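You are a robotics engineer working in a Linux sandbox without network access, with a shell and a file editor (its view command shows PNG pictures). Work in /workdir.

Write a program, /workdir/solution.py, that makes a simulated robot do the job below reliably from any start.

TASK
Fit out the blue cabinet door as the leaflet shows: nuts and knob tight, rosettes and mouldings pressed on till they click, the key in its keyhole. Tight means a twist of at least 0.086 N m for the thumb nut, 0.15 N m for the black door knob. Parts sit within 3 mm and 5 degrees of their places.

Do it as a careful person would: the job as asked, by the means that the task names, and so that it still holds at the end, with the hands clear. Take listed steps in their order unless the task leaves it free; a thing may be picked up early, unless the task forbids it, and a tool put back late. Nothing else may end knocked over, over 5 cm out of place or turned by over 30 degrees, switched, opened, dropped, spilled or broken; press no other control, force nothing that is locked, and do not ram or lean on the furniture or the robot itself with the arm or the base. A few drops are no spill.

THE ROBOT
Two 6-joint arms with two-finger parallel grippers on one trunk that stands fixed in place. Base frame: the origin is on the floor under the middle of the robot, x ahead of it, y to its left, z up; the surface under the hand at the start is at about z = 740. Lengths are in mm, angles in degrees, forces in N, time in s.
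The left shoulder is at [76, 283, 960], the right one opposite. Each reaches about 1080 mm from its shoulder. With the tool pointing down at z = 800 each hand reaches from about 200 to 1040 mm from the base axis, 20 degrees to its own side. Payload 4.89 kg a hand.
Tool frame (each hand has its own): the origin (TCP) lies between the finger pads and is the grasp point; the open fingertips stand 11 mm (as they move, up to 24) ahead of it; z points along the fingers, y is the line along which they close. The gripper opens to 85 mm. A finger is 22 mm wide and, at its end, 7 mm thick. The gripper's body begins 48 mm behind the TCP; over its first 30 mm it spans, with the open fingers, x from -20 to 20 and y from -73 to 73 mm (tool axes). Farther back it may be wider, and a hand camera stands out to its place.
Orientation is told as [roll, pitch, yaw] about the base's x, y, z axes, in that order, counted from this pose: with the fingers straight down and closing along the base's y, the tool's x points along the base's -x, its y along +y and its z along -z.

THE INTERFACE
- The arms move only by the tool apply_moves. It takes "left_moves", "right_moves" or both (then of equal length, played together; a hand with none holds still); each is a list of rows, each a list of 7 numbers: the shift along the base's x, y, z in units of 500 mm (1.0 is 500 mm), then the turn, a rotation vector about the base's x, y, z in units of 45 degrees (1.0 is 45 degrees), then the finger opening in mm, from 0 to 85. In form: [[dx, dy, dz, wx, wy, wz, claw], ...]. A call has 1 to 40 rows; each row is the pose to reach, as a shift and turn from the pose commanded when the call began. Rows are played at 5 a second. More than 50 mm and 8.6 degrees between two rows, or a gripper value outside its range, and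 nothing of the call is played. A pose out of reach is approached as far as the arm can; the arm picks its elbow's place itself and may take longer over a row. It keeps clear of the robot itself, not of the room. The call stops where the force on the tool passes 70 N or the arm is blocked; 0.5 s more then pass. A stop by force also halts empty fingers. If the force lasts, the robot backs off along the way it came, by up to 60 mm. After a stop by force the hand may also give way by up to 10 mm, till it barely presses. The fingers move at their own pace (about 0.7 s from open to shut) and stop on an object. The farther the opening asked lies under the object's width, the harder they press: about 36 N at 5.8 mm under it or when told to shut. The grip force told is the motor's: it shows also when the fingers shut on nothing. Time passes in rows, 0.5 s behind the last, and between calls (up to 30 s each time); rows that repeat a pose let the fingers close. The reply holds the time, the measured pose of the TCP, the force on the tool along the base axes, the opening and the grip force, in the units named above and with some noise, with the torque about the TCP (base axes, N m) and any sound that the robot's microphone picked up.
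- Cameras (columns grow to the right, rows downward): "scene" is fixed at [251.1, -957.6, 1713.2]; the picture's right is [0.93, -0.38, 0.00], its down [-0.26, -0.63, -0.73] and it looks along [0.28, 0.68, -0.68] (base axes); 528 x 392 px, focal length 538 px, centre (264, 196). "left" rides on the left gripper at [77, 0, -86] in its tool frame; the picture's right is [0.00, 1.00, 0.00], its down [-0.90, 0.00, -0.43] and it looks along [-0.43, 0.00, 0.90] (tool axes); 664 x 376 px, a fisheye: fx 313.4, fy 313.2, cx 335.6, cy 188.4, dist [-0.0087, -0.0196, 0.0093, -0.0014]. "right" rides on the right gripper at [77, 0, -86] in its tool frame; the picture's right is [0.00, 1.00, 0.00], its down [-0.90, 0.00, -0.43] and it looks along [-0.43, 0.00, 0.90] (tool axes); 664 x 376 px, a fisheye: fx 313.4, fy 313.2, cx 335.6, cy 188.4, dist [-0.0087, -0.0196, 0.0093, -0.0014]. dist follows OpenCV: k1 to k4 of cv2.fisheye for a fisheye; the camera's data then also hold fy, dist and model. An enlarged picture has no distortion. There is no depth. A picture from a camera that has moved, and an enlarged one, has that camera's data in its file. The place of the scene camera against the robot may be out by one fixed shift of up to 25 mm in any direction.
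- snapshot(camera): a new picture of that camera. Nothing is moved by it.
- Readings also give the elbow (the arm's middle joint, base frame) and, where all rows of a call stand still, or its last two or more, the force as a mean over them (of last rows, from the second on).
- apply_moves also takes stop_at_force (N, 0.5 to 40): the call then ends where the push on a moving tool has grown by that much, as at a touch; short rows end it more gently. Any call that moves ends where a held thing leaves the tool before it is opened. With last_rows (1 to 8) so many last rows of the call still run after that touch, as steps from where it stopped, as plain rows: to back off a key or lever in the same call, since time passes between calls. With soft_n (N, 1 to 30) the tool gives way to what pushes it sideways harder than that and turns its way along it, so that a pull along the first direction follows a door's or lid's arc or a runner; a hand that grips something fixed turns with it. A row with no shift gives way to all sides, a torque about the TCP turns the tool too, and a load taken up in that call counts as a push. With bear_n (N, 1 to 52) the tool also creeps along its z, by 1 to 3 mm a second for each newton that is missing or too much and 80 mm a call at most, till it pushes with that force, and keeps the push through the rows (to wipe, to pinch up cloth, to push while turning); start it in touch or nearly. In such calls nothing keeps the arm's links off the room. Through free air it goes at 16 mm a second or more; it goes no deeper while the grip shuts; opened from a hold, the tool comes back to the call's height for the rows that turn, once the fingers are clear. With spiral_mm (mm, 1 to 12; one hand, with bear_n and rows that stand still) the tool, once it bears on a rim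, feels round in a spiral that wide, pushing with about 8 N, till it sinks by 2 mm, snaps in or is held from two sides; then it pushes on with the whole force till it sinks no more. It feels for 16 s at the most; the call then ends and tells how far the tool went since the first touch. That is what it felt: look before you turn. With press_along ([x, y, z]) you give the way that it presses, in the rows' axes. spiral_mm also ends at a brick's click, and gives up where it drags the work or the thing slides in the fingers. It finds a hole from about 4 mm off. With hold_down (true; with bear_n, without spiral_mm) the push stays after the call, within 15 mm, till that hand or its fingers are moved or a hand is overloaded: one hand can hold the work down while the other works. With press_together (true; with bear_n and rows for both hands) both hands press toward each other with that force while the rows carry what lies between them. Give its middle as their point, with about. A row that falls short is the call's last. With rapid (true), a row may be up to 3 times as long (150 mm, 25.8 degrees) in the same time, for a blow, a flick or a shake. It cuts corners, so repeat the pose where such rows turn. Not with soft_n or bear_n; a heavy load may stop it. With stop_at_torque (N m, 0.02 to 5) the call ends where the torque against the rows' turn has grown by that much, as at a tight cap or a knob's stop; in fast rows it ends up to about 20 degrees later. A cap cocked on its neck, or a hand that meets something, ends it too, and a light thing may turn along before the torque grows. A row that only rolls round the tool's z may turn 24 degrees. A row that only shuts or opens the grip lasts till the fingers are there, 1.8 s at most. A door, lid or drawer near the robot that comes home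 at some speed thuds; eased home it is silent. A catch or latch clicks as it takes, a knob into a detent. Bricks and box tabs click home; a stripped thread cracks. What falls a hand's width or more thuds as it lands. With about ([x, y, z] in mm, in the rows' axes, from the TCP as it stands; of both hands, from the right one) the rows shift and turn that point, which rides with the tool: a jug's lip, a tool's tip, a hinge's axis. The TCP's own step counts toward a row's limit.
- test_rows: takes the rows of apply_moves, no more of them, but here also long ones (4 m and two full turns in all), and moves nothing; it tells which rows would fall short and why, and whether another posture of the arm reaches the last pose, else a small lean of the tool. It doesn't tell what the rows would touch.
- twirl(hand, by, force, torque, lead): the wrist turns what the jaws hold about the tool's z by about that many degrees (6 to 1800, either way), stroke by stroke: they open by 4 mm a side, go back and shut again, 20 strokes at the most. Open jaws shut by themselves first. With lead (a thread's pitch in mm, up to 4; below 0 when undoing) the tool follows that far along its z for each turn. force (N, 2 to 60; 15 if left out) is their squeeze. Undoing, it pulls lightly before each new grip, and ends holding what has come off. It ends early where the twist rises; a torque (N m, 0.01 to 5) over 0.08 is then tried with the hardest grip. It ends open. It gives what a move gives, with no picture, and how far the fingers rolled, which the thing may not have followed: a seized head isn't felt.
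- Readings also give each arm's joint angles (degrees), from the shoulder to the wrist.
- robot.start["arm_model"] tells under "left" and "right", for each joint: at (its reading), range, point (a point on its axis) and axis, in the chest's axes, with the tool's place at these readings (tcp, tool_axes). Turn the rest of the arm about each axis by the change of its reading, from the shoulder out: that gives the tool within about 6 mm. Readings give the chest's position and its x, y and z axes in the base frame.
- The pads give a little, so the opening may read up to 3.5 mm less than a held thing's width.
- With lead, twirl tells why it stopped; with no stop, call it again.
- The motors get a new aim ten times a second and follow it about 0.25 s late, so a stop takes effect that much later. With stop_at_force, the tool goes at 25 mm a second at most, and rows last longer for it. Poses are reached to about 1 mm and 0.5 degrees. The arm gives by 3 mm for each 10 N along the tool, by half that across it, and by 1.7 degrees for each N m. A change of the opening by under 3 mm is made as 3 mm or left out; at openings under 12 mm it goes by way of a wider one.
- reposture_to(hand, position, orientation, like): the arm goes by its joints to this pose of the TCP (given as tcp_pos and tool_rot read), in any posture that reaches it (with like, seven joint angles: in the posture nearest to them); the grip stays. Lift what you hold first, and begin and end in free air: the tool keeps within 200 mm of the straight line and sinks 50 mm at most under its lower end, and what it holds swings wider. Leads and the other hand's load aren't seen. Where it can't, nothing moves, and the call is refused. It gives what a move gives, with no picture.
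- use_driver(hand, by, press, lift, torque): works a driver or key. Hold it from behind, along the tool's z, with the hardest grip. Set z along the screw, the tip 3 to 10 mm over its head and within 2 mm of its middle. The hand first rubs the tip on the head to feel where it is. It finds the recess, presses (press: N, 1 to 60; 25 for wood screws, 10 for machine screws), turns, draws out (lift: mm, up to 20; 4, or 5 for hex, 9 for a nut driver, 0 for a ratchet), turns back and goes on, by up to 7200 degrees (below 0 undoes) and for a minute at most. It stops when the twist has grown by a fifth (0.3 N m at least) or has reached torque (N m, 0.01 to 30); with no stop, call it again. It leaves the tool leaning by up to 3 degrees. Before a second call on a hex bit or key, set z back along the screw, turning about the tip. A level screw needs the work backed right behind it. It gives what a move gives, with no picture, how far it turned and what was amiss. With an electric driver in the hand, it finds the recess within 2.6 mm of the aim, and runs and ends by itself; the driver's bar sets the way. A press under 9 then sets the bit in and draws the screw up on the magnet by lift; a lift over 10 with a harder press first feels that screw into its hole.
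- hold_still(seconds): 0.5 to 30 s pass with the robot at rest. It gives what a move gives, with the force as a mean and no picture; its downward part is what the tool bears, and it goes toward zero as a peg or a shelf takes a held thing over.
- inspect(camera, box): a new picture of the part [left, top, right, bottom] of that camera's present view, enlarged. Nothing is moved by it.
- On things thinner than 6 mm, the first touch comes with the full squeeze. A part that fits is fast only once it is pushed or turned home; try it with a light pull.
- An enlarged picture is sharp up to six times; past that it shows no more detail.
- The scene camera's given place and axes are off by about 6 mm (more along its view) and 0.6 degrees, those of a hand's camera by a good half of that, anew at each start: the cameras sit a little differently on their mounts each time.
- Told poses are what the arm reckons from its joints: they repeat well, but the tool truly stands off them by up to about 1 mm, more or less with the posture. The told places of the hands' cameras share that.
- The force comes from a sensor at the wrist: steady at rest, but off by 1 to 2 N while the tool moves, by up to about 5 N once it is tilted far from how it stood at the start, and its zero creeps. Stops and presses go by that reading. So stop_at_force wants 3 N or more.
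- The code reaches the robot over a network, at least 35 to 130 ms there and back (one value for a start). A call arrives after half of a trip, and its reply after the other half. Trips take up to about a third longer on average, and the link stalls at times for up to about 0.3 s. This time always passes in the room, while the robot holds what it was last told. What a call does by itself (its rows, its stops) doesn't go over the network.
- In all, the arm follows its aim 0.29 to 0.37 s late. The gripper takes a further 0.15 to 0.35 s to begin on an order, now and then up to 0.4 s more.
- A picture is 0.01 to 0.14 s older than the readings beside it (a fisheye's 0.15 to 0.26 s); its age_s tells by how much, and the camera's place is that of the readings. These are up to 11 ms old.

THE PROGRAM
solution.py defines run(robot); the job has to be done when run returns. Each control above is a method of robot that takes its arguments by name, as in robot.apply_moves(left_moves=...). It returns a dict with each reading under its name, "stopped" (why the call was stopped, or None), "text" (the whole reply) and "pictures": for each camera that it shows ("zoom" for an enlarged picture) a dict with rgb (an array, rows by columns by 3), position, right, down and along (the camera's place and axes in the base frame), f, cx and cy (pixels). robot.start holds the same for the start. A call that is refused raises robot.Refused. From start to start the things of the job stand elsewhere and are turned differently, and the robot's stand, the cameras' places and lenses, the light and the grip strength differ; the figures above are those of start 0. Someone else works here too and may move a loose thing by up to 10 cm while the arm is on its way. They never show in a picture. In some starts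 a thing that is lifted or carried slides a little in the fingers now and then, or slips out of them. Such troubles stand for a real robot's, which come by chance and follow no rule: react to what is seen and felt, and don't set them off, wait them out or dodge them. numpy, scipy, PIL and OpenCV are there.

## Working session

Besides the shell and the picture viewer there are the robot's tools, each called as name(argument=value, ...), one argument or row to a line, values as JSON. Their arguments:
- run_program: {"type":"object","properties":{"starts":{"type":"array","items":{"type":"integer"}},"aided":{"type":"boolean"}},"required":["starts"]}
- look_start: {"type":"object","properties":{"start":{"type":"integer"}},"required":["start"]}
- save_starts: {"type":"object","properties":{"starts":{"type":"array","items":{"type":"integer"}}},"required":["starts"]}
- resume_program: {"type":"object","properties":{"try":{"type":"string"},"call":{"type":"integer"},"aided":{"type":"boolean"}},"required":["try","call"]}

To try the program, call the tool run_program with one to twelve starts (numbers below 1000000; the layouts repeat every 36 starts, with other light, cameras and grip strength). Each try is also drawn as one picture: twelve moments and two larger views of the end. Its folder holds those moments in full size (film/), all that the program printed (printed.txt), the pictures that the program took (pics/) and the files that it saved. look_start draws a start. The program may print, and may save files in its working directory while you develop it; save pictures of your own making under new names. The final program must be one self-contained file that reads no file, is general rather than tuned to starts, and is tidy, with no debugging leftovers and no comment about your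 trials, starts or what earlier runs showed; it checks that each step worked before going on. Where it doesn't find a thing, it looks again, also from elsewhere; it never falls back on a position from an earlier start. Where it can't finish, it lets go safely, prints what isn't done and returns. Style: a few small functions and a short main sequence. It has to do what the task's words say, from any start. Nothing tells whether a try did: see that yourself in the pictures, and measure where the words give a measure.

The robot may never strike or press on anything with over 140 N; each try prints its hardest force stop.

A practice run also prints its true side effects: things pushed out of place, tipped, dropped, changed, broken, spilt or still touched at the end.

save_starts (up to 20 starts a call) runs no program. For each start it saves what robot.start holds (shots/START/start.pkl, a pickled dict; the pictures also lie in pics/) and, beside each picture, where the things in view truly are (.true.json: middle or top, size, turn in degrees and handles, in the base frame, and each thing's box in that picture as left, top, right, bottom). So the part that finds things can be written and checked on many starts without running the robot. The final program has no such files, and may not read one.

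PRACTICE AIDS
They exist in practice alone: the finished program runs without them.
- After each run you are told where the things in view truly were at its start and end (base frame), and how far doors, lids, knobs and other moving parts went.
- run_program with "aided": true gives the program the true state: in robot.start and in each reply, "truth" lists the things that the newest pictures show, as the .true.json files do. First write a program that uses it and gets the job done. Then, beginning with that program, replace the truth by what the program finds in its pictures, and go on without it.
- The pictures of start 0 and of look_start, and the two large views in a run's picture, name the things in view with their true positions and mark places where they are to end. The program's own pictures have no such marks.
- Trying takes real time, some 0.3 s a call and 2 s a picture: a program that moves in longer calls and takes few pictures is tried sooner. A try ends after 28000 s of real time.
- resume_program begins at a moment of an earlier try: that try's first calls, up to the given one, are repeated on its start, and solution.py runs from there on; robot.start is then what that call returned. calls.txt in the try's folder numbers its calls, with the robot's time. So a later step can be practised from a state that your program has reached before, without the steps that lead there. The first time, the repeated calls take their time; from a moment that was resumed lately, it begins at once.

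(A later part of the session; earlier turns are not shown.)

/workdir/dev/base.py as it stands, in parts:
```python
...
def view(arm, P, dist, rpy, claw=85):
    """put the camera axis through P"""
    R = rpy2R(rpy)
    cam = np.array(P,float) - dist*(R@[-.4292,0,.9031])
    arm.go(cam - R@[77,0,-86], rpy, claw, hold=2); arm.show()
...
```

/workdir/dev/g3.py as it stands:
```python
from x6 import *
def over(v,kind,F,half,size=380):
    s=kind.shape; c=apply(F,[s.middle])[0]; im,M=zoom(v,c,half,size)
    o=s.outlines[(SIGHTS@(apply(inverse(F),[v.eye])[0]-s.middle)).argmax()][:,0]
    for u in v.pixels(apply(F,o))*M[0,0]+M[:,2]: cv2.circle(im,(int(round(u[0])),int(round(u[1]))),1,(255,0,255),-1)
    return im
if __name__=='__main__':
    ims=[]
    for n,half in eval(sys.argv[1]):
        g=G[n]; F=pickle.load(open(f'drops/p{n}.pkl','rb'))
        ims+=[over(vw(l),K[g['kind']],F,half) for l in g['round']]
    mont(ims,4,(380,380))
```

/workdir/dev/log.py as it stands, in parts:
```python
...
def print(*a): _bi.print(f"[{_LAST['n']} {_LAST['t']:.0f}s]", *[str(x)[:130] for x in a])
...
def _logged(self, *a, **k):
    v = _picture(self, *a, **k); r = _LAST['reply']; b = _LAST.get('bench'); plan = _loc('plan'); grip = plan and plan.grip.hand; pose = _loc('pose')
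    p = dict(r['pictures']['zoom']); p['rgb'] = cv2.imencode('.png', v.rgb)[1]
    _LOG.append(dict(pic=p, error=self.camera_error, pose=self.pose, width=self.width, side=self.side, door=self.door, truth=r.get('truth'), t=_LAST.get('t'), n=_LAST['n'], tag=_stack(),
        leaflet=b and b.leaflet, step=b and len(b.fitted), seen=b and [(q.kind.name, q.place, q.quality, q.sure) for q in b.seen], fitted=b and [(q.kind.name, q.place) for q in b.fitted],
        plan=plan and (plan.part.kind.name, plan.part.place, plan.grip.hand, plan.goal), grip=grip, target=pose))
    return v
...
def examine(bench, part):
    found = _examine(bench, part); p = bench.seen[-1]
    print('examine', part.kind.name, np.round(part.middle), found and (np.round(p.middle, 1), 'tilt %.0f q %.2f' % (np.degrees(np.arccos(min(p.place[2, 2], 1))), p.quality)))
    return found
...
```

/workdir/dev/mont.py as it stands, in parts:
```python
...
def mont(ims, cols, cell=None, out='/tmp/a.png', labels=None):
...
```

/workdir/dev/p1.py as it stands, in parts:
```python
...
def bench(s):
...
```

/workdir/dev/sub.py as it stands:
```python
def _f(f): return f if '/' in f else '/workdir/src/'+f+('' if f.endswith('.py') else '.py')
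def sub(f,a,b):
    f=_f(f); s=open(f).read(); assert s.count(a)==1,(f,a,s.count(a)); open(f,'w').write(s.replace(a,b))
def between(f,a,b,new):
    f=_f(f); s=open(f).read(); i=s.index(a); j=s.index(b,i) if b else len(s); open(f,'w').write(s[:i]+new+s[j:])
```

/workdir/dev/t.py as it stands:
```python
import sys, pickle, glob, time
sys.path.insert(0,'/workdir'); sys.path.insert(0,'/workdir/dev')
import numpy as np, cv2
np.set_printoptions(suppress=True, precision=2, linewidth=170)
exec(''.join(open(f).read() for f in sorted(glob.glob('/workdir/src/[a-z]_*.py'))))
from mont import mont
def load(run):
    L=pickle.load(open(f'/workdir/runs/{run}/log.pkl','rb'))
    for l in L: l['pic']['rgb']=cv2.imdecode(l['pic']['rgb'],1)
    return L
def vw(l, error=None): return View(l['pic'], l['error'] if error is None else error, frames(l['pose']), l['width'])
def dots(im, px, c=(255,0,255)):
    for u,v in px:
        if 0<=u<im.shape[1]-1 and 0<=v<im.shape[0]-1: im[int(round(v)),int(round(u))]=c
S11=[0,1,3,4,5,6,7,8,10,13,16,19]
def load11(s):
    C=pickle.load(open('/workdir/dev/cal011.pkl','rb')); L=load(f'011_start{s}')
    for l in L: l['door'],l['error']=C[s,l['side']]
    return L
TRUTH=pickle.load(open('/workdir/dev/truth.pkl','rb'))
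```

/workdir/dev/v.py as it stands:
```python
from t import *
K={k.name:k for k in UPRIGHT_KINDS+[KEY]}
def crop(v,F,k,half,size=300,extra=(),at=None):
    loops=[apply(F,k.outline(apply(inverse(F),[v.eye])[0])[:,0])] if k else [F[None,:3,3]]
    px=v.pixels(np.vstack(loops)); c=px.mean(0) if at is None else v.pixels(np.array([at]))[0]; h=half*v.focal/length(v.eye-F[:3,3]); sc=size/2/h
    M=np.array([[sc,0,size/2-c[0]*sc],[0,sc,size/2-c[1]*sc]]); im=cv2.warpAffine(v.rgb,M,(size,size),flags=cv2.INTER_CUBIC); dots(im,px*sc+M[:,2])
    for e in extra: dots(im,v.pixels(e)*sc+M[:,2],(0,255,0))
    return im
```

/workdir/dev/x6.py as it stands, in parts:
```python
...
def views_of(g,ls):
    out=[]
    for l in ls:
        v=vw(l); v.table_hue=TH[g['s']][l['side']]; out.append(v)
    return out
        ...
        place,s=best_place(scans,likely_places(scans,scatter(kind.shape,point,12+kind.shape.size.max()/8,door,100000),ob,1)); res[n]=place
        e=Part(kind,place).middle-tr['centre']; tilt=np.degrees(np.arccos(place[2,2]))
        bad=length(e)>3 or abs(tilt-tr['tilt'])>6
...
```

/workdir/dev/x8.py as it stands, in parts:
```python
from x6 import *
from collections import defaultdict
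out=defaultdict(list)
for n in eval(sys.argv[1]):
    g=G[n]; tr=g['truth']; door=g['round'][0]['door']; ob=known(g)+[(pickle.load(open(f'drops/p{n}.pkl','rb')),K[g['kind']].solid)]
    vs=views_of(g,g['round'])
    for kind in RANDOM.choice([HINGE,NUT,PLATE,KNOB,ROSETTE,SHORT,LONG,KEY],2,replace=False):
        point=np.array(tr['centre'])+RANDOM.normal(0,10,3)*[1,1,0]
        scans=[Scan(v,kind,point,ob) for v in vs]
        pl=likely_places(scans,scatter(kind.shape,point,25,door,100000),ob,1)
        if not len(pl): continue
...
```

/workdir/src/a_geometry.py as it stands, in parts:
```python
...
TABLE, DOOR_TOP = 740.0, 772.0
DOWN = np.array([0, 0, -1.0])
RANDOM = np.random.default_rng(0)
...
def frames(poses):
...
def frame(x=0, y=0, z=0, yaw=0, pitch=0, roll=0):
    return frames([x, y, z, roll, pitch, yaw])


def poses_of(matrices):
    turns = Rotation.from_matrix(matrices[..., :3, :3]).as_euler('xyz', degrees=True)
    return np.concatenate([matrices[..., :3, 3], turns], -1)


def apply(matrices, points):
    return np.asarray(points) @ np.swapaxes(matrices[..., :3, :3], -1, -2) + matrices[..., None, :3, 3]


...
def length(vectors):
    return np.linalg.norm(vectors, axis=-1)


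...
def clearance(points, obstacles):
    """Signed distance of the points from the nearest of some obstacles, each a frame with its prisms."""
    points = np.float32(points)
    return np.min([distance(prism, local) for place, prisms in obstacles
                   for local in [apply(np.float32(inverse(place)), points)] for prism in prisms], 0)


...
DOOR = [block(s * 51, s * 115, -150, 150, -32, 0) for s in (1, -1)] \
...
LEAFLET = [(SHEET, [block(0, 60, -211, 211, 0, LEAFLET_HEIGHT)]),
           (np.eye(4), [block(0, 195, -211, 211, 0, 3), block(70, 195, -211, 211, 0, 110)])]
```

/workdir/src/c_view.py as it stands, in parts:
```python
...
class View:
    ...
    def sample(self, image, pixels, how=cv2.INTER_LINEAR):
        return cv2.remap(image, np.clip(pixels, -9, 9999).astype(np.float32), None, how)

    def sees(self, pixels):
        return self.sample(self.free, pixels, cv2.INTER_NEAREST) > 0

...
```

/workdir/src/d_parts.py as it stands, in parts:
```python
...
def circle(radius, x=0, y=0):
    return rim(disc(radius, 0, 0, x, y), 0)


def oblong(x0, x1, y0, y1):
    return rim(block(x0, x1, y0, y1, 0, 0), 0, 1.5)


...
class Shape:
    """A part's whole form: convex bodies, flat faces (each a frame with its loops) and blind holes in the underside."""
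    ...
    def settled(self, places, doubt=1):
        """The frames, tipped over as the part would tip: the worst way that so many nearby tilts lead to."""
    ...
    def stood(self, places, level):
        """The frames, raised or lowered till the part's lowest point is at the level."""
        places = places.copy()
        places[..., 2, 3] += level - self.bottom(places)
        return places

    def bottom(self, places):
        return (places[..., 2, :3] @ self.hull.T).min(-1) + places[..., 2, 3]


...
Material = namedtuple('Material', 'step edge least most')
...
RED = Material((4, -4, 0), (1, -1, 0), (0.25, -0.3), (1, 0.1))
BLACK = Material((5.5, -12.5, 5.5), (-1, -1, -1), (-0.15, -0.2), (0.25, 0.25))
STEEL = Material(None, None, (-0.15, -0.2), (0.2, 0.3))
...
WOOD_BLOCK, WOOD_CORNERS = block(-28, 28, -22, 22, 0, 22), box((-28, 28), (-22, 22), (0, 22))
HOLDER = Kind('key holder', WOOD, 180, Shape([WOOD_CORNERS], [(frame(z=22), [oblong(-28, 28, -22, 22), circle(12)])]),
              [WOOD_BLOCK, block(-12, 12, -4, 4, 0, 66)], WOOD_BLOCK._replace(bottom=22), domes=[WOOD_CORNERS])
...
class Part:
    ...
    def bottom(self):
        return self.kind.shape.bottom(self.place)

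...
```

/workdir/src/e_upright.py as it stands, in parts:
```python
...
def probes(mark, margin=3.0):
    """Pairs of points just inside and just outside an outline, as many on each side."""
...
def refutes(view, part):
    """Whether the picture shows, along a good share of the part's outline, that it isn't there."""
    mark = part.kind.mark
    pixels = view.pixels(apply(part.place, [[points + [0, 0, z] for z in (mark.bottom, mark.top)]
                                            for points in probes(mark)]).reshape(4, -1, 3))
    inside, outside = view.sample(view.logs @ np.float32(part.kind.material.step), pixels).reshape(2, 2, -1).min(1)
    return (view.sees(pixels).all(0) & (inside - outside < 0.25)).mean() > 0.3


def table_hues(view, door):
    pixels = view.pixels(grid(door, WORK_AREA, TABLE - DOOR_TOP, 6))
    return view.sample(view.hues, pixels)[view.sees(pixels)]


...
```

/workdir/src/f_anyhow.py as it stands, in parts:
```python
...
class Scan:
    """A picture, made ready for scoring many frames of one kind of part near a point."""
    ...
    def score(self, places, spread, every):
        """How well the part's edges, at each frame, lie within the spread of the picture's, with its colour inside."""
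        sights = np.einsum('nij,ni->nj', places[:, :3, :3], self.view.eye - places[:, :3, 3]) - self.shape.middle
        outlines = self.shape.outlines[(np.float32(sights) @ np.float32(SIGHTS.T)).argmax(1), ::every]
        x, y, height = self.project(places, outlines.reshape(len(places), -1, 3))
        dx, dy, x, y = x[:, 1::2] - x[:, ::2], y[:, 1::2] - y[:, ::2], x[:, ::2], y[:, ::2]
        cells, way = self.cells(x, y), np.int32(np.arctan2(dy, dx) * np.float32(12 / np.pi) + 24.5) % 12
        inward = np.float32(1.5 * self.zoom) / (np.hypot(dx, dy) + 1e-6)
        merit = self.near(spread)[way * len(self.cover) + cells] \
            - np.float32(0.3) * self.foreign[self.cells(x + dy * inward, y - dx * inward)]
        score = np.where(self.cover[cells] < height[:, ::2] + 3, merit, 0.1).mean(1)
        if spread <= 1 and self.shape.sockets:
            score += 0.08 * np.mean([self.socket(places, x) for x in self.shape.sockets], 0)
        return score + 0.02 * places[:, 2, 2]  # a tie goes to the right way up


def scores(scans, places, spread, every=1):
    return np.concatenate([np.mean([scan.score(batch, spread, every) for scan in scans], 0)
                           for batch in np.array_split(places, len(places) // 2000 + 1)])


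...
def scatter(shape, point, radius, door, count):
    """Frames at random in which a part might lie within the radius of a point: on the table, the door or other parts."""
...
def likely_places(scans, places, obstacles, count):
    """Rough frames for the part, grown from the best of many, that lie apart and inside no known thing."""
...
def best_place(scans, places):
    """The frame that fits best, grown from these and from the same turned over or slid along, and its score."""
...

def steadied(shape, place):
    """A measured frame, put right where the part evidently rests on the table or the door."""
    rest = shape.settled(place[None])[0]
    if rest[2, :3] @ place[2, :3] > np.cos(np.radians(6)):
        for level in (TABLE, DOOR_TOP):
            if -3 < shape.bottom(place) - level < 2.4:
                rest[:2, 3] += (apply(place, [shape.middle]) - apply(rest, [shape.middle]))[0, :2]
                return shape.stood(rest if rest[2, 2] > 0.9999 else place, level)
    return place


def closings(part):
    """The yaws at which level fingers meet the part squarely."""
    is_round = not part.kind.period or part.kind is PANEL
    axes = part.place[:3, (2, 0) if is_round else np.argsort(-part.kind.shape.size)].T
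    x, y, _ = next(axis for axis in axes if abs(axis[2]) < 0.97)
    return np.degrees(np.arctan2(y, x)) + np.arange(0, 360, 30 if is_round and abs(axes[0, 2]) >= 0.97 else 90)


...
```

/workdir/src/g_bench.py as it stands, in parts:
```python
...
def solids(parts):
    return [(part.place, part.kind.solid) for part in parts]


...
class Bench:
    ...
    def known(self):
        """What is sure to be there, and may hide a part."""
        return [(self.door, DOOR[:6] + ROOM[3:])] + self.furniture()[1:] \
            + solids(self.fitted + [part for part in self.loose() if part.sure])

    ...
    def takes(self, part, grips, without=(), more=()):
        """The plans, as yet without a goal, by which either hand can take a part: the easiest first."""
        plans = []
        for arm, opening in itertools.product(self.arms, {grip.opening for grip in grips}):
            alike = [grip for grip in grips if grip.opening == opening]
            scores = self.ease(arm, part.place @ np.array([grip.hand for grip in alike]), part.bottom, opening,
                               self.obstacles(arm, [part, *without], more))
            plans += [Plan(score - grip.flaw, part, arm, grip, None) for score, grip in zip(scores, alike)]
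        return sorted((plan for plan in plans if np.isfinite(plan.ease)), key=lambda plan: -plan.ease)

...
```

View /tmp/a.png

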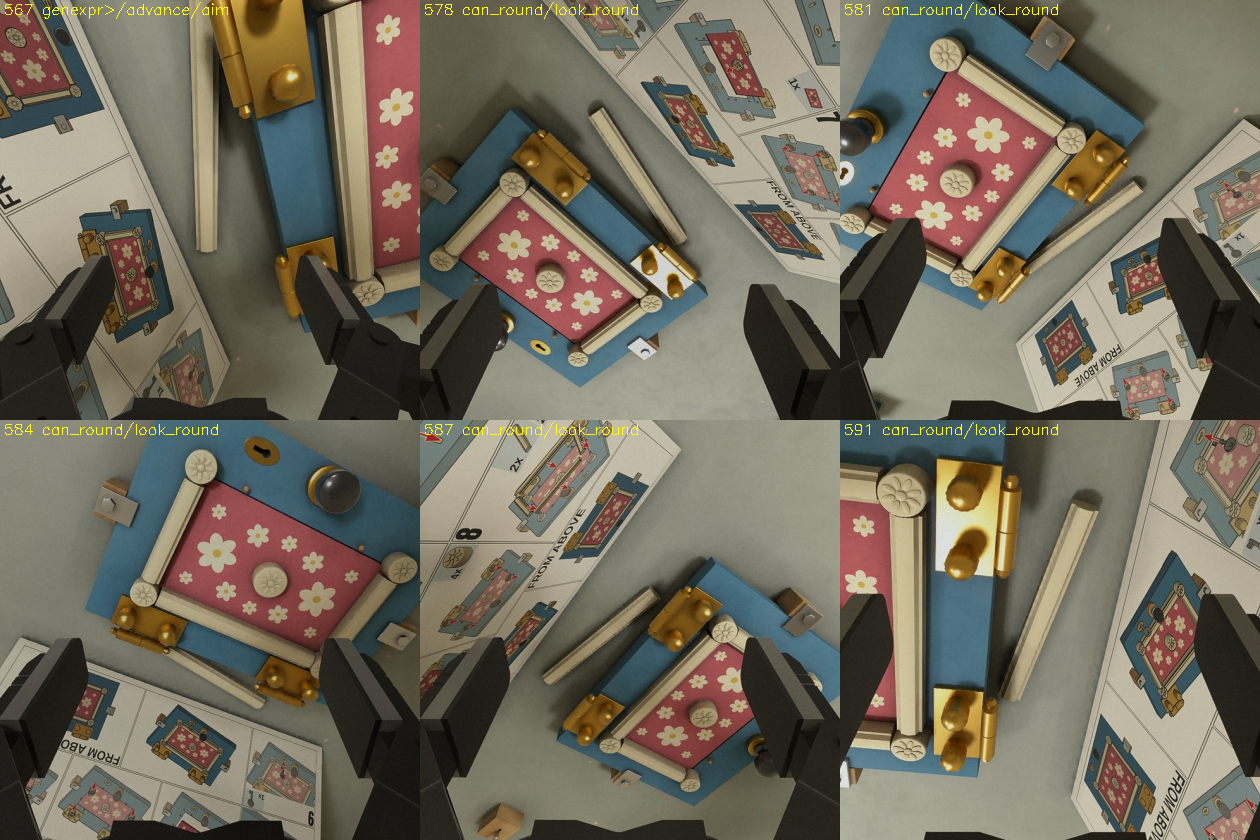

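```bash
cd /workdir/dev; python - <<'E'
from sub import *
sub('d_parts',"Material((5.5, -12.5, 5.5),","Material((11.5, -26, 11.5),")
sub('d_parts',"Shape([WOOD_CORNERS], [(frame(z=22), [oblong(-28, 28, -22, 22), circle(12)])]),","Shape([WOOD_CORNERS]),")
between('e_upright',"    mark = part.kind.mark\n    pixels = view.pixels(apply(part.place, [[points","def table_hues",'''    mark = part.kind.mark
    inner, outer = probes(mark)
    pixels = view.pixels(apply(part.place, [inner - mark.bottom * DOWN, inner - mark.top * DOWN, outer, outer - mark.top * DOWN]))
    inside, outside = view.sample(view.logs @ np.float32(part.kind.material.step), pixels).reshape(2, 2, -1).min(1)
    return (view.sees(pixels).all(0) & (inside - outside < 0.25)).mean() > 0.3


''')
between('f_anyhow',"def steadied","def closings",'''def steadied(scans, place, score):
    """The nearest frame in which the part rests on the table or the door, if that fits about as well as this one."""
    shape = scans[0].shape
    rest, level = shape.settled(place[None])[0], min(TABLE, DOOR_TOP, key=lambda z: abs(z - shape.bottom(place)))
    middle, rest = apply(place, [shape.middle])[0], frame(*-apply(rest, [shape.middle])[0]) @ rest
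    nudges = RANDOM.normal(0, 1, (4000, 6)) * [1, 1, 0, 0, 0, 50 / shape.radius]
    trials = shape.stood(frame(*middle) @ frames(nudges) @ rest, level)
    merits = scores(scans, trials, 0.5)
    return (trials[merits.argmax()] if merits.max() > score - 0.08 else place), merits.max(), trials[merits.argmax()]


''')
sub('g_bench','''        plans = []
        for arm, opening in itertools.product(self.arms, {grip''','''        plans, skin = [], apply(part.place, part.kind.shape.skin[::10])
        if above := solids([*self.fitted, *more]):
            gaps = clearance(skin - np.arange(0, 50, 4)[:, None, None] * DOWN, above).min(1)
            if gaps.min() < min(gaps[0], 2) - 1:  # it lies under something
                return []
        for arm, opening in itertools.product(self.arms, {grip''')
sub('/workdir/dev/log.py',"p = bench.seen[-1]","p = found and bench.seen[-1]")
open('x10.py','w').write('''from x6 import *
for n in eval(sys.argv[1]):
    g=G[n]; kind=K[g['kind']]; tr=g['truth']; ob=known(g); point=np.array(tr['centre'])
    scans=[Scan(v,kind,point,ob) for v in views_of(g,g['round'])]
    place=pickle.load(open(f'drops/p{n}.pkl','rb')); s=scores(scans,place[None],0.5)[0]
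    _,s2,rest=steadied(scans,place,s)
    cen=(kind.shape.hull.max(0)+kind.shape.hull.min(0))/2
    f=lambda p:f"{np.round(apply(p,[cen])[0]-point,1)} t{np.degrees(np.arccos(min(p[2,2],1))):.0f}"
    print(n,g['kind'][-6:],'true t',round(tr['tilt']),'| free',f(place),'%.2f'%s,'| rest',f(rest),'d %.2f'%(s2-s),flush=True)
''')
E
export OMP_NUM_THREADS=1 OPENBLAS_NUM_THREADS=1; python x10.py "range(0,41)" > /tmp/o1 2>&1 & python x10.py "range(41,82)" > /tmp/o2 2>&1; wait; cat /tmp/o1 /tmp/o2 | tr -s ' '
```

```text
0 hinge true t 168 | free [ 0.3 -0. 0.7] t167 0.53 | rest [0.4 0.1 0.2] t168 d -0.05
1 mb nut true t 90 | free [-0.1 0.2 -0. ] t91 0.65 | rest [-0. 0.2 -0. ] t90 d -0.04
2 kplate true t 180 | free [-0.3 -0.2 1.1] t180 0.56 | rest [-0.2 -0.1 0.5] t180 d -0.10
3 knob true t 90 | free [0.5 0.1 0.8] t89 0.46 | rest [ 1.4 0.1 -1.1] t74 d -0.26
4 osette true t 90 | free [-0.5 0.7 0.5] t89 0.61 | rest [-0.5 0.6 -0. ] t90 d -0.09
5 ulding true t 169 | free [ 0.4 -0.2 1.2] t169 0.62 | rest [0.5 0.1 0.4] t171 d -0.17
6 key true t 90 | free [-0.2 0.1 0.6] t89 0.43 | rest [ 0.1 -0.3 -0.1] t92 d -0.14
7 mb nut true t 90 | free [ 0.6 -0.7 0.4] t85 0.62 | rest [ 0.5 -0.4 -0. ] t90 d -0.04
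8 kplate true t 0 | free [0.9 0.1 1.2] t1 0.64 | rest [1. 0.1 0.5] t0 d -0.19
9 osette true t 0 | free [0.5 0.3 0.2] t1 0.62 | rest [ 0.6 0.3 -0.2] t0 d -0.06
10 osette true t 83 | free [0.7 0.3 0.3] t83 0.81 | rest [ 0.6 0.3 -0. ] t90 d -0.39
11 osette true t 90 | free [-0.2 -0.4 0.4] t89 0.66 | rest [-0.1 -0.3 -0. ] t90 d -0.07
12 ulding true t 0 | free [ 0.4 -0.3 0.5] t0 0.54 | rest [ 0.6 -0.2 0.5] t0 d -0.01
13 ulding true t 90 | free [ 0.8 -0.3 0.5] t90 0.60 | rest [ 0.9 -0. 0. ] t90 d -0.11
14 hinge true t 0 | free [-0.2 0.2 0.6] t1 0.54 | rest [-0.3 0.4 -0.1] t0 d -0.08
15 mb nut true t 90 | free [0.7 0.4 0.4] t89 0.49 | rest [ 1.3 -0.9 -3. ] t90 d -0.37
16 kplate true t 0 | free [0.6 0. 1.6] t1 0.55 | rest [0.6 0.3 0.5] t0 d -0.27
17 knob true t 68 | free [0.3 0.2 0.6] t66 0.46 | rest [ 0.3 0.1 -0.1] t75 d -0.16
18 osette true t 0 | free [-0.1 0.2 0.1] t1 0.71 | rest [-0.1 0.2 -0.2] t0 d -0.06
19 ulding true t 0 | free [-0.2 -0.5 0.6] t1 0.50 | rest [-0.1 -0.4 0.5] t0 d -0.01
20 key true t 89 | free [0.3 0.3 0.2] t89 0.44 | rest [ 0.5 0.6 -0.4] t89 d -0.07
21 mb nut true t 0 | free [-0.5 0. 1.3] t1 0.69 | rest [-0.6 0.4 0. ] t0 d -0.21
22 mb nut true t 90 | free [-0.7 -0.9 0.5] t88 0.61 | rest [-0.5 -1. -0. ] t90 d -0.03
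23 mb nut true t 0 | free [-0.5 -0.8 0.9] t2 0.61 | rest [-0.6 -0.6 0. ] t0 d -0.07
24 knob true t 90 | free [-0.2 0.1 0. ] t89 0.46 | rest [-1.5 0.7 -1.1] t75 d -0.27
25 osette true t 90 | free [-0.6 -0.1 0.4] t90 0.79 | rest [-0.5 -0.2 -0. ] t90 d -0.10
26 ulding true t 169 | free [-0.4 -0.7 0.9] t169 0.70 | rest [-0.6 -0.7 0.4] t171 d -0.10
27 key true t 90 | free [-0.2 0.2 0.4] t90 0.47 | rest [-0.2 -0.2 -0.1] t92 d -0.14
28 hinge true t 168 | free [ 0.1 -0.3 0.5] t168 0.60 | rest [ 0.1 -0.2 0.2] t168 d -0.05
29 mb nut true t 0 | free [ 0.1 -0.7 0.8] t1 0.55 | rest [ 0. -0.7 0. ] t0 d -0.10
30 mb nut true t 90 | free [-0.2 -0.3 0.4] t86 0.58 | rest [-0.4 -0.5 -0. ] t90 d -0.02
31 kplate true t 0 | free [ 0.5 -0.1 1.2] t0 0.65 | rest [ 0.5 -0.2 0.5] t0 d -0.18
32 knob true t 90 | free [ 0.7 -0.5 0.2] t92 0.43 | rest [ 0.2 -0.5 -1.1] t74 d -0.35
33 panel true t 9 | free [-0.6 0.6 -0.3] t9 0.65 | rest [-3.1 -2. -6. ] t0 d -0.56
34 osette true t 90 | free [-0.1 0.4 0.6] t89 0.62 | rest [-0.1 0.5 -0. ] t90 d -0.11
35 osette true t 33 | free [-0.1 0.2 0.3] t32 0.80 | rest [ 1.7 -0.1 5.8] t0 d -0.72
36 osette true t 0 | free [ 0. -0.2 -0. ] t1 0.73 | rest [ 0. -0.2 -0.2] t0 d -0.01
37 osette true t 90 | free [ 0.2 -0.1 0.3] t90 0.81 | rest [ 0.1 -0.2 -0. ] t90 d -0.04
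38 ulding true t 169 | free [-0.3 0.4 0.7] t170 0.70 | rest [-0.2 0.2 -1.6] t171 d -0.75
39 ulding true t 9 | free [-0.3 1. -0.1] t9 0.63 | rest [ 3.8 -0.3 -23.5] t0 d -0.74
40 key true t 76 | free [ 0.4 -0.5 0.9] t75 0.59 | rest [-1.7 0.1 -6.1] t92 d -0.50
41 hinge true t 0 | free [ 0.8 -0.3 0.4] t1 0.59 | rest [ 0.9 -0.3 -0.1] t0 d -0.05
42 hinge true t 0 | free [ 1.5 -0.1 -0.2] t0 0.58 | rest [ 1.5 -0.1 -0.1] t0 d -0.01
43 mb nut true t 0 | free [ 0.7 -0.9 0.7] t2 0.52 | rest [ 0.8 -0.8 0. ] t0 d -0.15
44 mb nut true t 0 | free [ 1.2 -0.7 0.9] t3 0.62 | rest [ 1.2 -0.7 0. ] t0 d -0.08
45 kplate true t 180 | free [ 1.1 -0.3 1.1] t179 0.67 | rest [ 1.1 -0.3 0.5] t180 d -0.12
46 knob true t 68 | free [-0.3 -0.7 0.4] t68 0.52 | rest [-0.2 -0.2 -0.1] t74 d -0.16
47 osette true t 0 | free [ 0.9 -0.9 0.3] t1 0.73 | rest [ 0.9 -0.9 -0.2] t0 d -0.09
48 key true t 90 | free [ 0.9 -0.6 0.2] t90 0.52 | rest [ 0.9 -0.7 -0.1] t92 d -0.16
49 hinge true t 28 | free [-0.3 0.4 0.8] t29 0.64 | rest [ -4.4 -2.9 -16.1] t0 d -0.61
50 mb nut true t 0 | free [-0. -0.2 1.3] t3 0.66 | rest [0.1 0. 0. ] t0 d -0.21
51 kplate true t 0 | free [0.1 0.4 1.8] t1 0.74 | rest [0.5 0.3 0.5] t0 d -0.41
52 osette true t 1 | free [ 0.3 0.9 -0.1] t2 0.65 | rest [ 0.3 1. -0.2] t0 d -0.02
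53 osette true t 0 | free [ 0. -0. 0.1] t2 0.71 | rest [ 0. -0.1 -0.2] t0 d -0.08
54 ulding true t 0 | free [0.5 0.7 0.9] t0 0.60 | rest [0.5 0.8 0.5] t0 d -0.05
55 ulding true t 0 | free [0.5 0.8 1.1] t1 0.47 | rest [0.4 0.5 0.5] t0 d -0.08
56 key true t 90 | free [-0. 0.5 0.2] t90 0.56 | rest [ 0. 0.4 -0.1] t92 d -0.18
57 mb nut true t 90 | free [0.6 0.3 0.8] t91 0.38 | rest [ 0.4 0.1 -0. ] t90 d -0.05
58 mb nut true t 86 | free [-0.4 -0.1 0.1] t86 0.56 | rest [-0.2 0.1 0. ] t90 d -0.08
59 kplate true t 0 | free [-0.2 0.1 1.6] t1 0.68 | rest [-0.5 0.3 0.5] t0 d -0.31
60 knob true t 180 | free [0.1 0.7 0.4] t180 0.62 | rest [ 0.2 0.5 -0. ] t175 d -0.23
61 osette true t 0 | free [0.6 0.8 0.4] t1 0.64 | rest [ 0.7 0.9 -0.2] t0 d -0.11
62 ulding true t 8 | free [0.1 0.1 0.2] t8 0.67 | rest [-2.2 -2.4 -7.5] t0 d -0.55
63 hinge true t 30 | free [-0.7 -0.5 0.4] t30 0.58 | rest [-2.9 -0.9 -9.1] t0 d -0.48
64 hinge true t 0 | free [-0.5 -0. 0.4] t0 0.39 | rest [-0.4 -0.1 -0.1] t0 d -0.04
65 mb nut true t 90 | free [-0.3 -0.5 0.1] t88 0.61 | rest [-0.5 -0.3 -0. ] t90 d -0.03
66 kplate true t 0 | free [-0.5 -0.6 1.6] t0 0.61 | rest [-0.4 -0.6 0.5] t0 d -0.28
67 knob true t 148 | free [-0.6 0.4 0.1] t148 0.56 | rest [ 3.3 -1.6 -2.1] t175 d -0.51
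68 osette true t 90 | free [-0.7 -0.5 0.3] t89 0.68 | rest [-0.6 -0.5 0. ] t90 d -0.06
69 osette true t 0 | free [-1.1 -0.2 0.1] t0 0.78 | rest [-3.6 -0.1 -3.2] t0 d -0.58
70 ulding true t 0 | free [-0.1 -0. 0.6] t0 0.56 | rest [-0.3 -0.5 0.5] t0 d -0.04
71 key true t 90 | free [-1. -1.1 0.6] t90 0.57 | rest [-0.9 -1.1 -0.1] t92 d -0.21
72 mb nut true t 90 | free [ 0.4 -0.6 0.2] t89 0.53 | rest [ 0.6 -0.4 -0. ] t90 d -0.04
73 kplate true t 49 | free [ 0.9 -1.2 1.3] t47 0.59 | rest [ -3. -2.8 -10.5] t0 d -0.68
74 knob true t 68 | free [ 0.2 -0.7 0.3] t67 0.56 | rest [ 0.1 -0.5 -0.1] t75 d -0.16
75 panel true t 12 | free [ 0.7 -0.5 -0.4] t12 0.56 | rest [ -2.2 0.3 -23. ] t0 d -0.60
76 osette true t 180 | free [1.1 0.3 1.1] t179 0.85 | rest [ 1. 0.2 -0.2] t180 d -0.35
77 osette true t 83 | free [ 0.6 -0.3 0.5] t82 0.75 | rest [ 0.7 -0.2 -0. ] t90 d -0.31
78 osette true t 180 | free [ 0.9 -0.1 1.1] t180 0.80 | rest [ 0.6 -0.7 -0.2] t180 d -0.36
79 ulding true t 17 | free [-19.2 -13.1 -5.4] t16 0.39 | rest [-18.9 -12. -22.5] t0 d -0.28
80 ulding true t 0 | free [ 0. -0.5 1.3] t1 0.42 | rest [-0.3 -0.8 0.5] t0 d -0.10
81 key true t 89 | free [ 0.6 -0. 0.1] t89 0.43 | rest [ 0.6 0.1 -0.4] t89 d -0.05
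```

```bash
cd /workdir/dev; python - <<'E'
from sub import *
between('f_anyhow',"def steadied","def closings",'''def steadied(shape, place):
    """A measured frame, put right where the part evidently rests on the table or the door."""
    rest = shape.settled(place[None])[0]
    if rest[2, :3] @ place[2, :3] > np.cos(np.radians(6)):
        for level in (TABLE, DOOR_TOP):
            if -3 < shape.bottom(place) - level < 2.4:
                rest[:2, 3] += (apply(place, [shape.middle]) - apply(rest, [shape.middle]))[0, :2]
                return shape.stood(rest if rest[2, 2] > 0.9999 else place, level)
    return place


''')
s=open('log.py').read()
s=s.replace("pose=self.pose, width=self.width, side","hue=self.table_hue, pose=self.pose, width=self.width, side")
open('log.py','w').write(s)
E
cat > x11.py <<'E'
from v import *
from g3 import over
def redo(run,n,kind,point,reps=3,hue=None):
    L=load(run); R=[l for l in L if l['n']<=n and 'look_round' in l['tag']][-4:]
    l=R[0]; point=np.array(point,float)
    ob=[(l['door'],DOOR[:6])]+[(l['leaflet']@p,pr) for p,pr in LEAFLET]+[(p,K[k].solid) for k,p in l['fitted']]+[(p,K[k].solid) for k,p,q,s in l['seen'] if s and length(p[:2,3]-point[:2])>10]
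    vs=[vw(x) for x in R]
    for v,x in zip(vs,R): v.table_hue=x.get('hue',np.median(table_hues(v,l['door']),0))
    scans=[Scan(v,kind,point,ob) for v in vs]; r=15+kind.shape.radius/4; ims=[]
    for _ in range(reps):
        t=time.time(); pl=likely_places(scans,scatter(kind.shape,point,r,l['door'],100000+100*int(r)**2),ob,1)
        p,s=best_place(scans,pl); print(poses_of(p),Part(kind,p).middle,'%.2f %.0fs'%(s,time.time()-t))
    mont([over(v,kind,p,kind.shape.radius+8) for v in vs],4,(380,380))
    return scans,p
if __name__=='__main__':
    scans,p=redo(sys.argv[1],int(sys.argv[2]),K[sys.argv[3]],eval(sys.argv[4]))
E
python x11.py 022_start0 630 "long moulding" "(419,-39,747)"; python x11.py 022_start4 9999 "key" "(804,353,779)"
```

```text
[ 419.18  -35.51  738.41  -12.01   -0.09 -120.12] [420.57 -36.03 744.95] 0.54 5s
[ 417.85  -37.68  738.45  -12.25   -0.19 -120.14] [419.26 -38.21 744.99] 0.54 4s
[ 419.15  -35.47  738.36  -12.     -0.15 -120.05] [420.54 -35.99 744.9 ] 0.54 4s
[ 797.86  356.85  749.4    -8.88    4.96 -100.32] [802.01 352.64 780.05] 0.23 5s
[800.24 344.5  749.6   -3.54  -9.69 -95.93] [802.63 348.8  780.43] 0.24 4s
[802.58 349.79 748.46  -1.53  -2.82 -96.46] [803.51 350.5  779.65] 0.23 4s
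```

View /tmp/a.png

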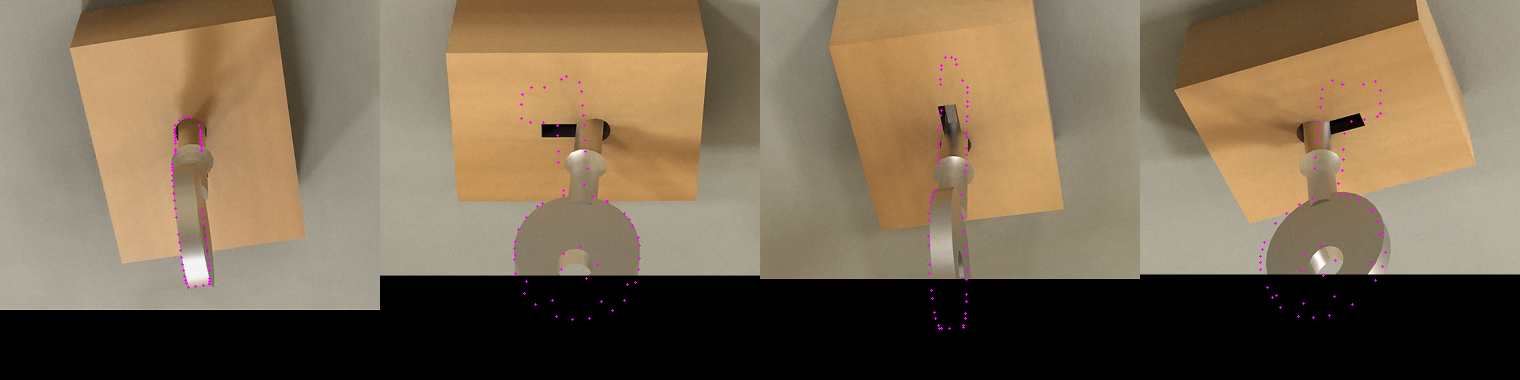

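```bash
cd /workdir/dev; sed -n '/^def orient_key/,/^def [a-z]*(/p' ../bak/src1/*job.py; grep -n "KEY\b" ../bak/src1/*.py | head -30; python x11.py 022_start0 630 "long moulding" "(419,-39,747)"
```

```text
def orient_key(bench, key):
    """Looks at the key from its side, and turns its frame so that x points along the bit."""
    yaw = wrap(poses_of(key.place)[5] + 90, 180)
    view = bench.look_at(apply(frame(*key.at, yaw), [(-70, 0, 0)])[0], 140, yaw)
    key.place = measure(view, KEY, key.place).place
    if not bit_ahead(view, key):
        key.place = key.place @ frame(yaw=180)


def aim(bench, plan, opening):
../bak/src1/d_parts.py:92:KEY = Kind('key', [HOLDER, block(-12, 12, -4, 4, 0, 66)], HOLDER._replace(bottom=22), WOOD, 360,
../bak/src1/d_parts.py:94:KINDS = [HINGE, NUT, PLATE, KNOB, PANEL, ROSETTE, SHORT, LONG, KEY]
../bak/src1/d_parts.py:106:    + [Seat(KEY, frame(*KEYHOLE, -16, -90) @ inverse(KEY_TIP), 17, 0)]
../bak/src1/d_parts.py:121:        period = 180 if self.kind is KEY else self.kind.period
../bak/src1/e_bench.py:23:    return cloud([block(-12, 12, -3, 3, 8, 66)] if kind is KEY else kind.solid, 12)
../bak/src1/e_bench.py:184:            elif x < 220 and y < 220 and part.kind is not KEY:
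../bak/src1/f_job.py:62:    key.place = measure(view, KEY, key.place).place
../bak/src1/f_job.py:167:                plan = part.kind is not KEY and planner(part, seat if part in parts else None)
../bak/src1/f_job.py:266:        if seat.kind is KEY:
[ 419.18  -35.51  738.41  -12.01   -0.09 -120.12] [420.57 -36.03 744.95] 0.54 6s
[ 417.85  -37.68  738.45  -12.25   -0.19 -120.14] [419.26 -38.21 744.99] 0.54 5s
[ 419.15  -35.47  738.36  -12.     -0.15 -120.05] [420.54 -35.99 744.9 ] 0.54 5s
```

View /tmp/a.png

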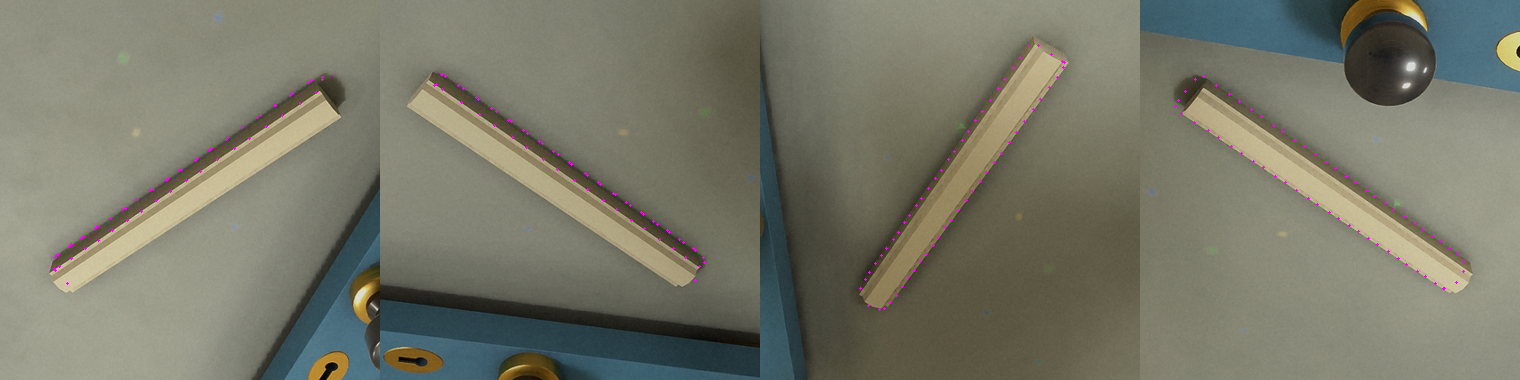

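```bash
cd /workdir/dev; sed -n '/^def bit_ahead/,/^def [a-z_]*(/p' ../bak/src1/*.py; sed -n 85,93p ../bak/src1/d_parts.py; python - <<'E'
from sub import *
sub('f_anyhow',"        return score + 0.02 * places[:, 2, 2]  # a tie goes to the right way up","""        sunk = np.clip(TABLE - 0.5 - height.min(1), 0, 9)
        return score - 0.1 * sunk + 0.02 * places[:, 2, 2]  # a tie goes to the right way up""")
sub('/workdir/dev/x6.py',"e=Part(kind,place).middle-tr['centre']","e=apply(place,[(kind.shape.hull.max(0)+kind.shape.hull.min(0))/2])[0]-tr['centre']")
E
export OMP_NUM_THREADS=1 OPENBLAS_NUM_THREADS=1; python x11.py 022_start0 630 "long moulding" "(419,-39,747)";  python x6.py "range(0,41)" > /tmp/o1 2>&1 & python x6.py "range(41,82)" > /tmp/o2 2>&1; wait; cat /tmp/o1 /tmp/o2 | tr -s ' ' | grep "BAD\|uld\|Err"
```

```text
def bit_ahead(view, key):
    """Whether the key's bit points along its frame's x. Seen from the side, the shaft stands off to the other end."""
    shafts = [[(side * x, 0, HOLDER.top + z) for x in (2.5, 3.5, 4.5) for z in (4, 6, 8)] for side in (1, -1)]
    ahead, behind = view.sample(view.logs @ np.float32(WOOD.step), view.pixels(apply(key.place, shafts))).mean(1)
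    return ahead > behind


def detect(view, area, door):
            [lathe((15, 23), (15, 27), (8, 31.5))], 32, 13)
PANEL = Kind('panel', [block(-97.5, 97.5, -59.5, 59.5, 0, 4), disc(16, 0, 18)], block(-97.5, 97.5, -59.5, 59.5, 4, 4),
             RED, 180, [rim(block(-97.5, 97.5, -59.5, 59.5, 0, 0), 4)], [], 32, 6)
ROSETTE = Kind('rosette', [disc(13, 0, 16)], disc(13, 14, 14), CREAM, 0, [], [lathe((13, 0), (13, 14))], 26, 3)
SHORT, LONG = moulding('short moulding', 50), moulding('long moulding', 88)
KEY_TIP = frame(-4, 0, 8, pitch=5)  # the key stands in its holder, leaning toward its bit
HOLDER = block(-28, 28, -22, 22, 0, 22)
KEY = Kind('key', [HOLDER, block(-12, 12, -4, 4, 0, 66)], HOLDER._replace(bottom=22), WOOD, 360,
           [], [np.array(list(itertools.product((-28, 28), (-22, 22), (0, 22.0))))], 4, 39, [KEY_TIP])
[ 419.26  -39.65  740.39    0.45    0.07 -120.16] [419.38 -39.46 747.09] 0.50 5s
[ 419.27  -39.66  740.4     0.43    0.07 -120.15] [419.39 -39.48 747.11] 0.50 5s
[ 419.25  -39.71  740.42    0.16   -0.03 -120.14] [419.41 -39.53 747.12] 0.50 5s
5 moulding [ 0.3 -0.2 1.3] 167 169 0.59 5s 
12 moulding [ 0.4 -0.3 0.6] 0 0 0.55 4s 
13 moulding [ 0.7 -0.2 0.5] 90 90 0.60 4s 
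19 moulding [-0.1 -0.4 0.6] 1 0 0.51 4s 
26 moulding [-0.7 -0.5 0.8] 169 169 0.70 5s 
38 moulding [-0.4 0.5 0.6] 170 169 0.70 4s 
39 moulding [-0.3 1.1 -0.1] 9 9 0.62 4s 
54 moulding [0.5 0.6 0.9] 1 0 0.60 4s 
55 moulding [0.5 0.5 1.1] 1 0 0.47 4s 
62 moulding [0.1 0.2 0.1] 8 8 0.67 4s 
70 moulding [-0.2 -0.1 0.6] 1 0 0.56 5s 
79 moulding [ 0.6 -0.3 0.5] 16 17 0.50 4s 
80 moulding [ 0. -0.5 1.3] 1 0 0.43 4s 
```

```bash
cd /workdir/dev; python g3.py "[(48,32),(81,32),(40,32)]"
```

```text
(no output)
```

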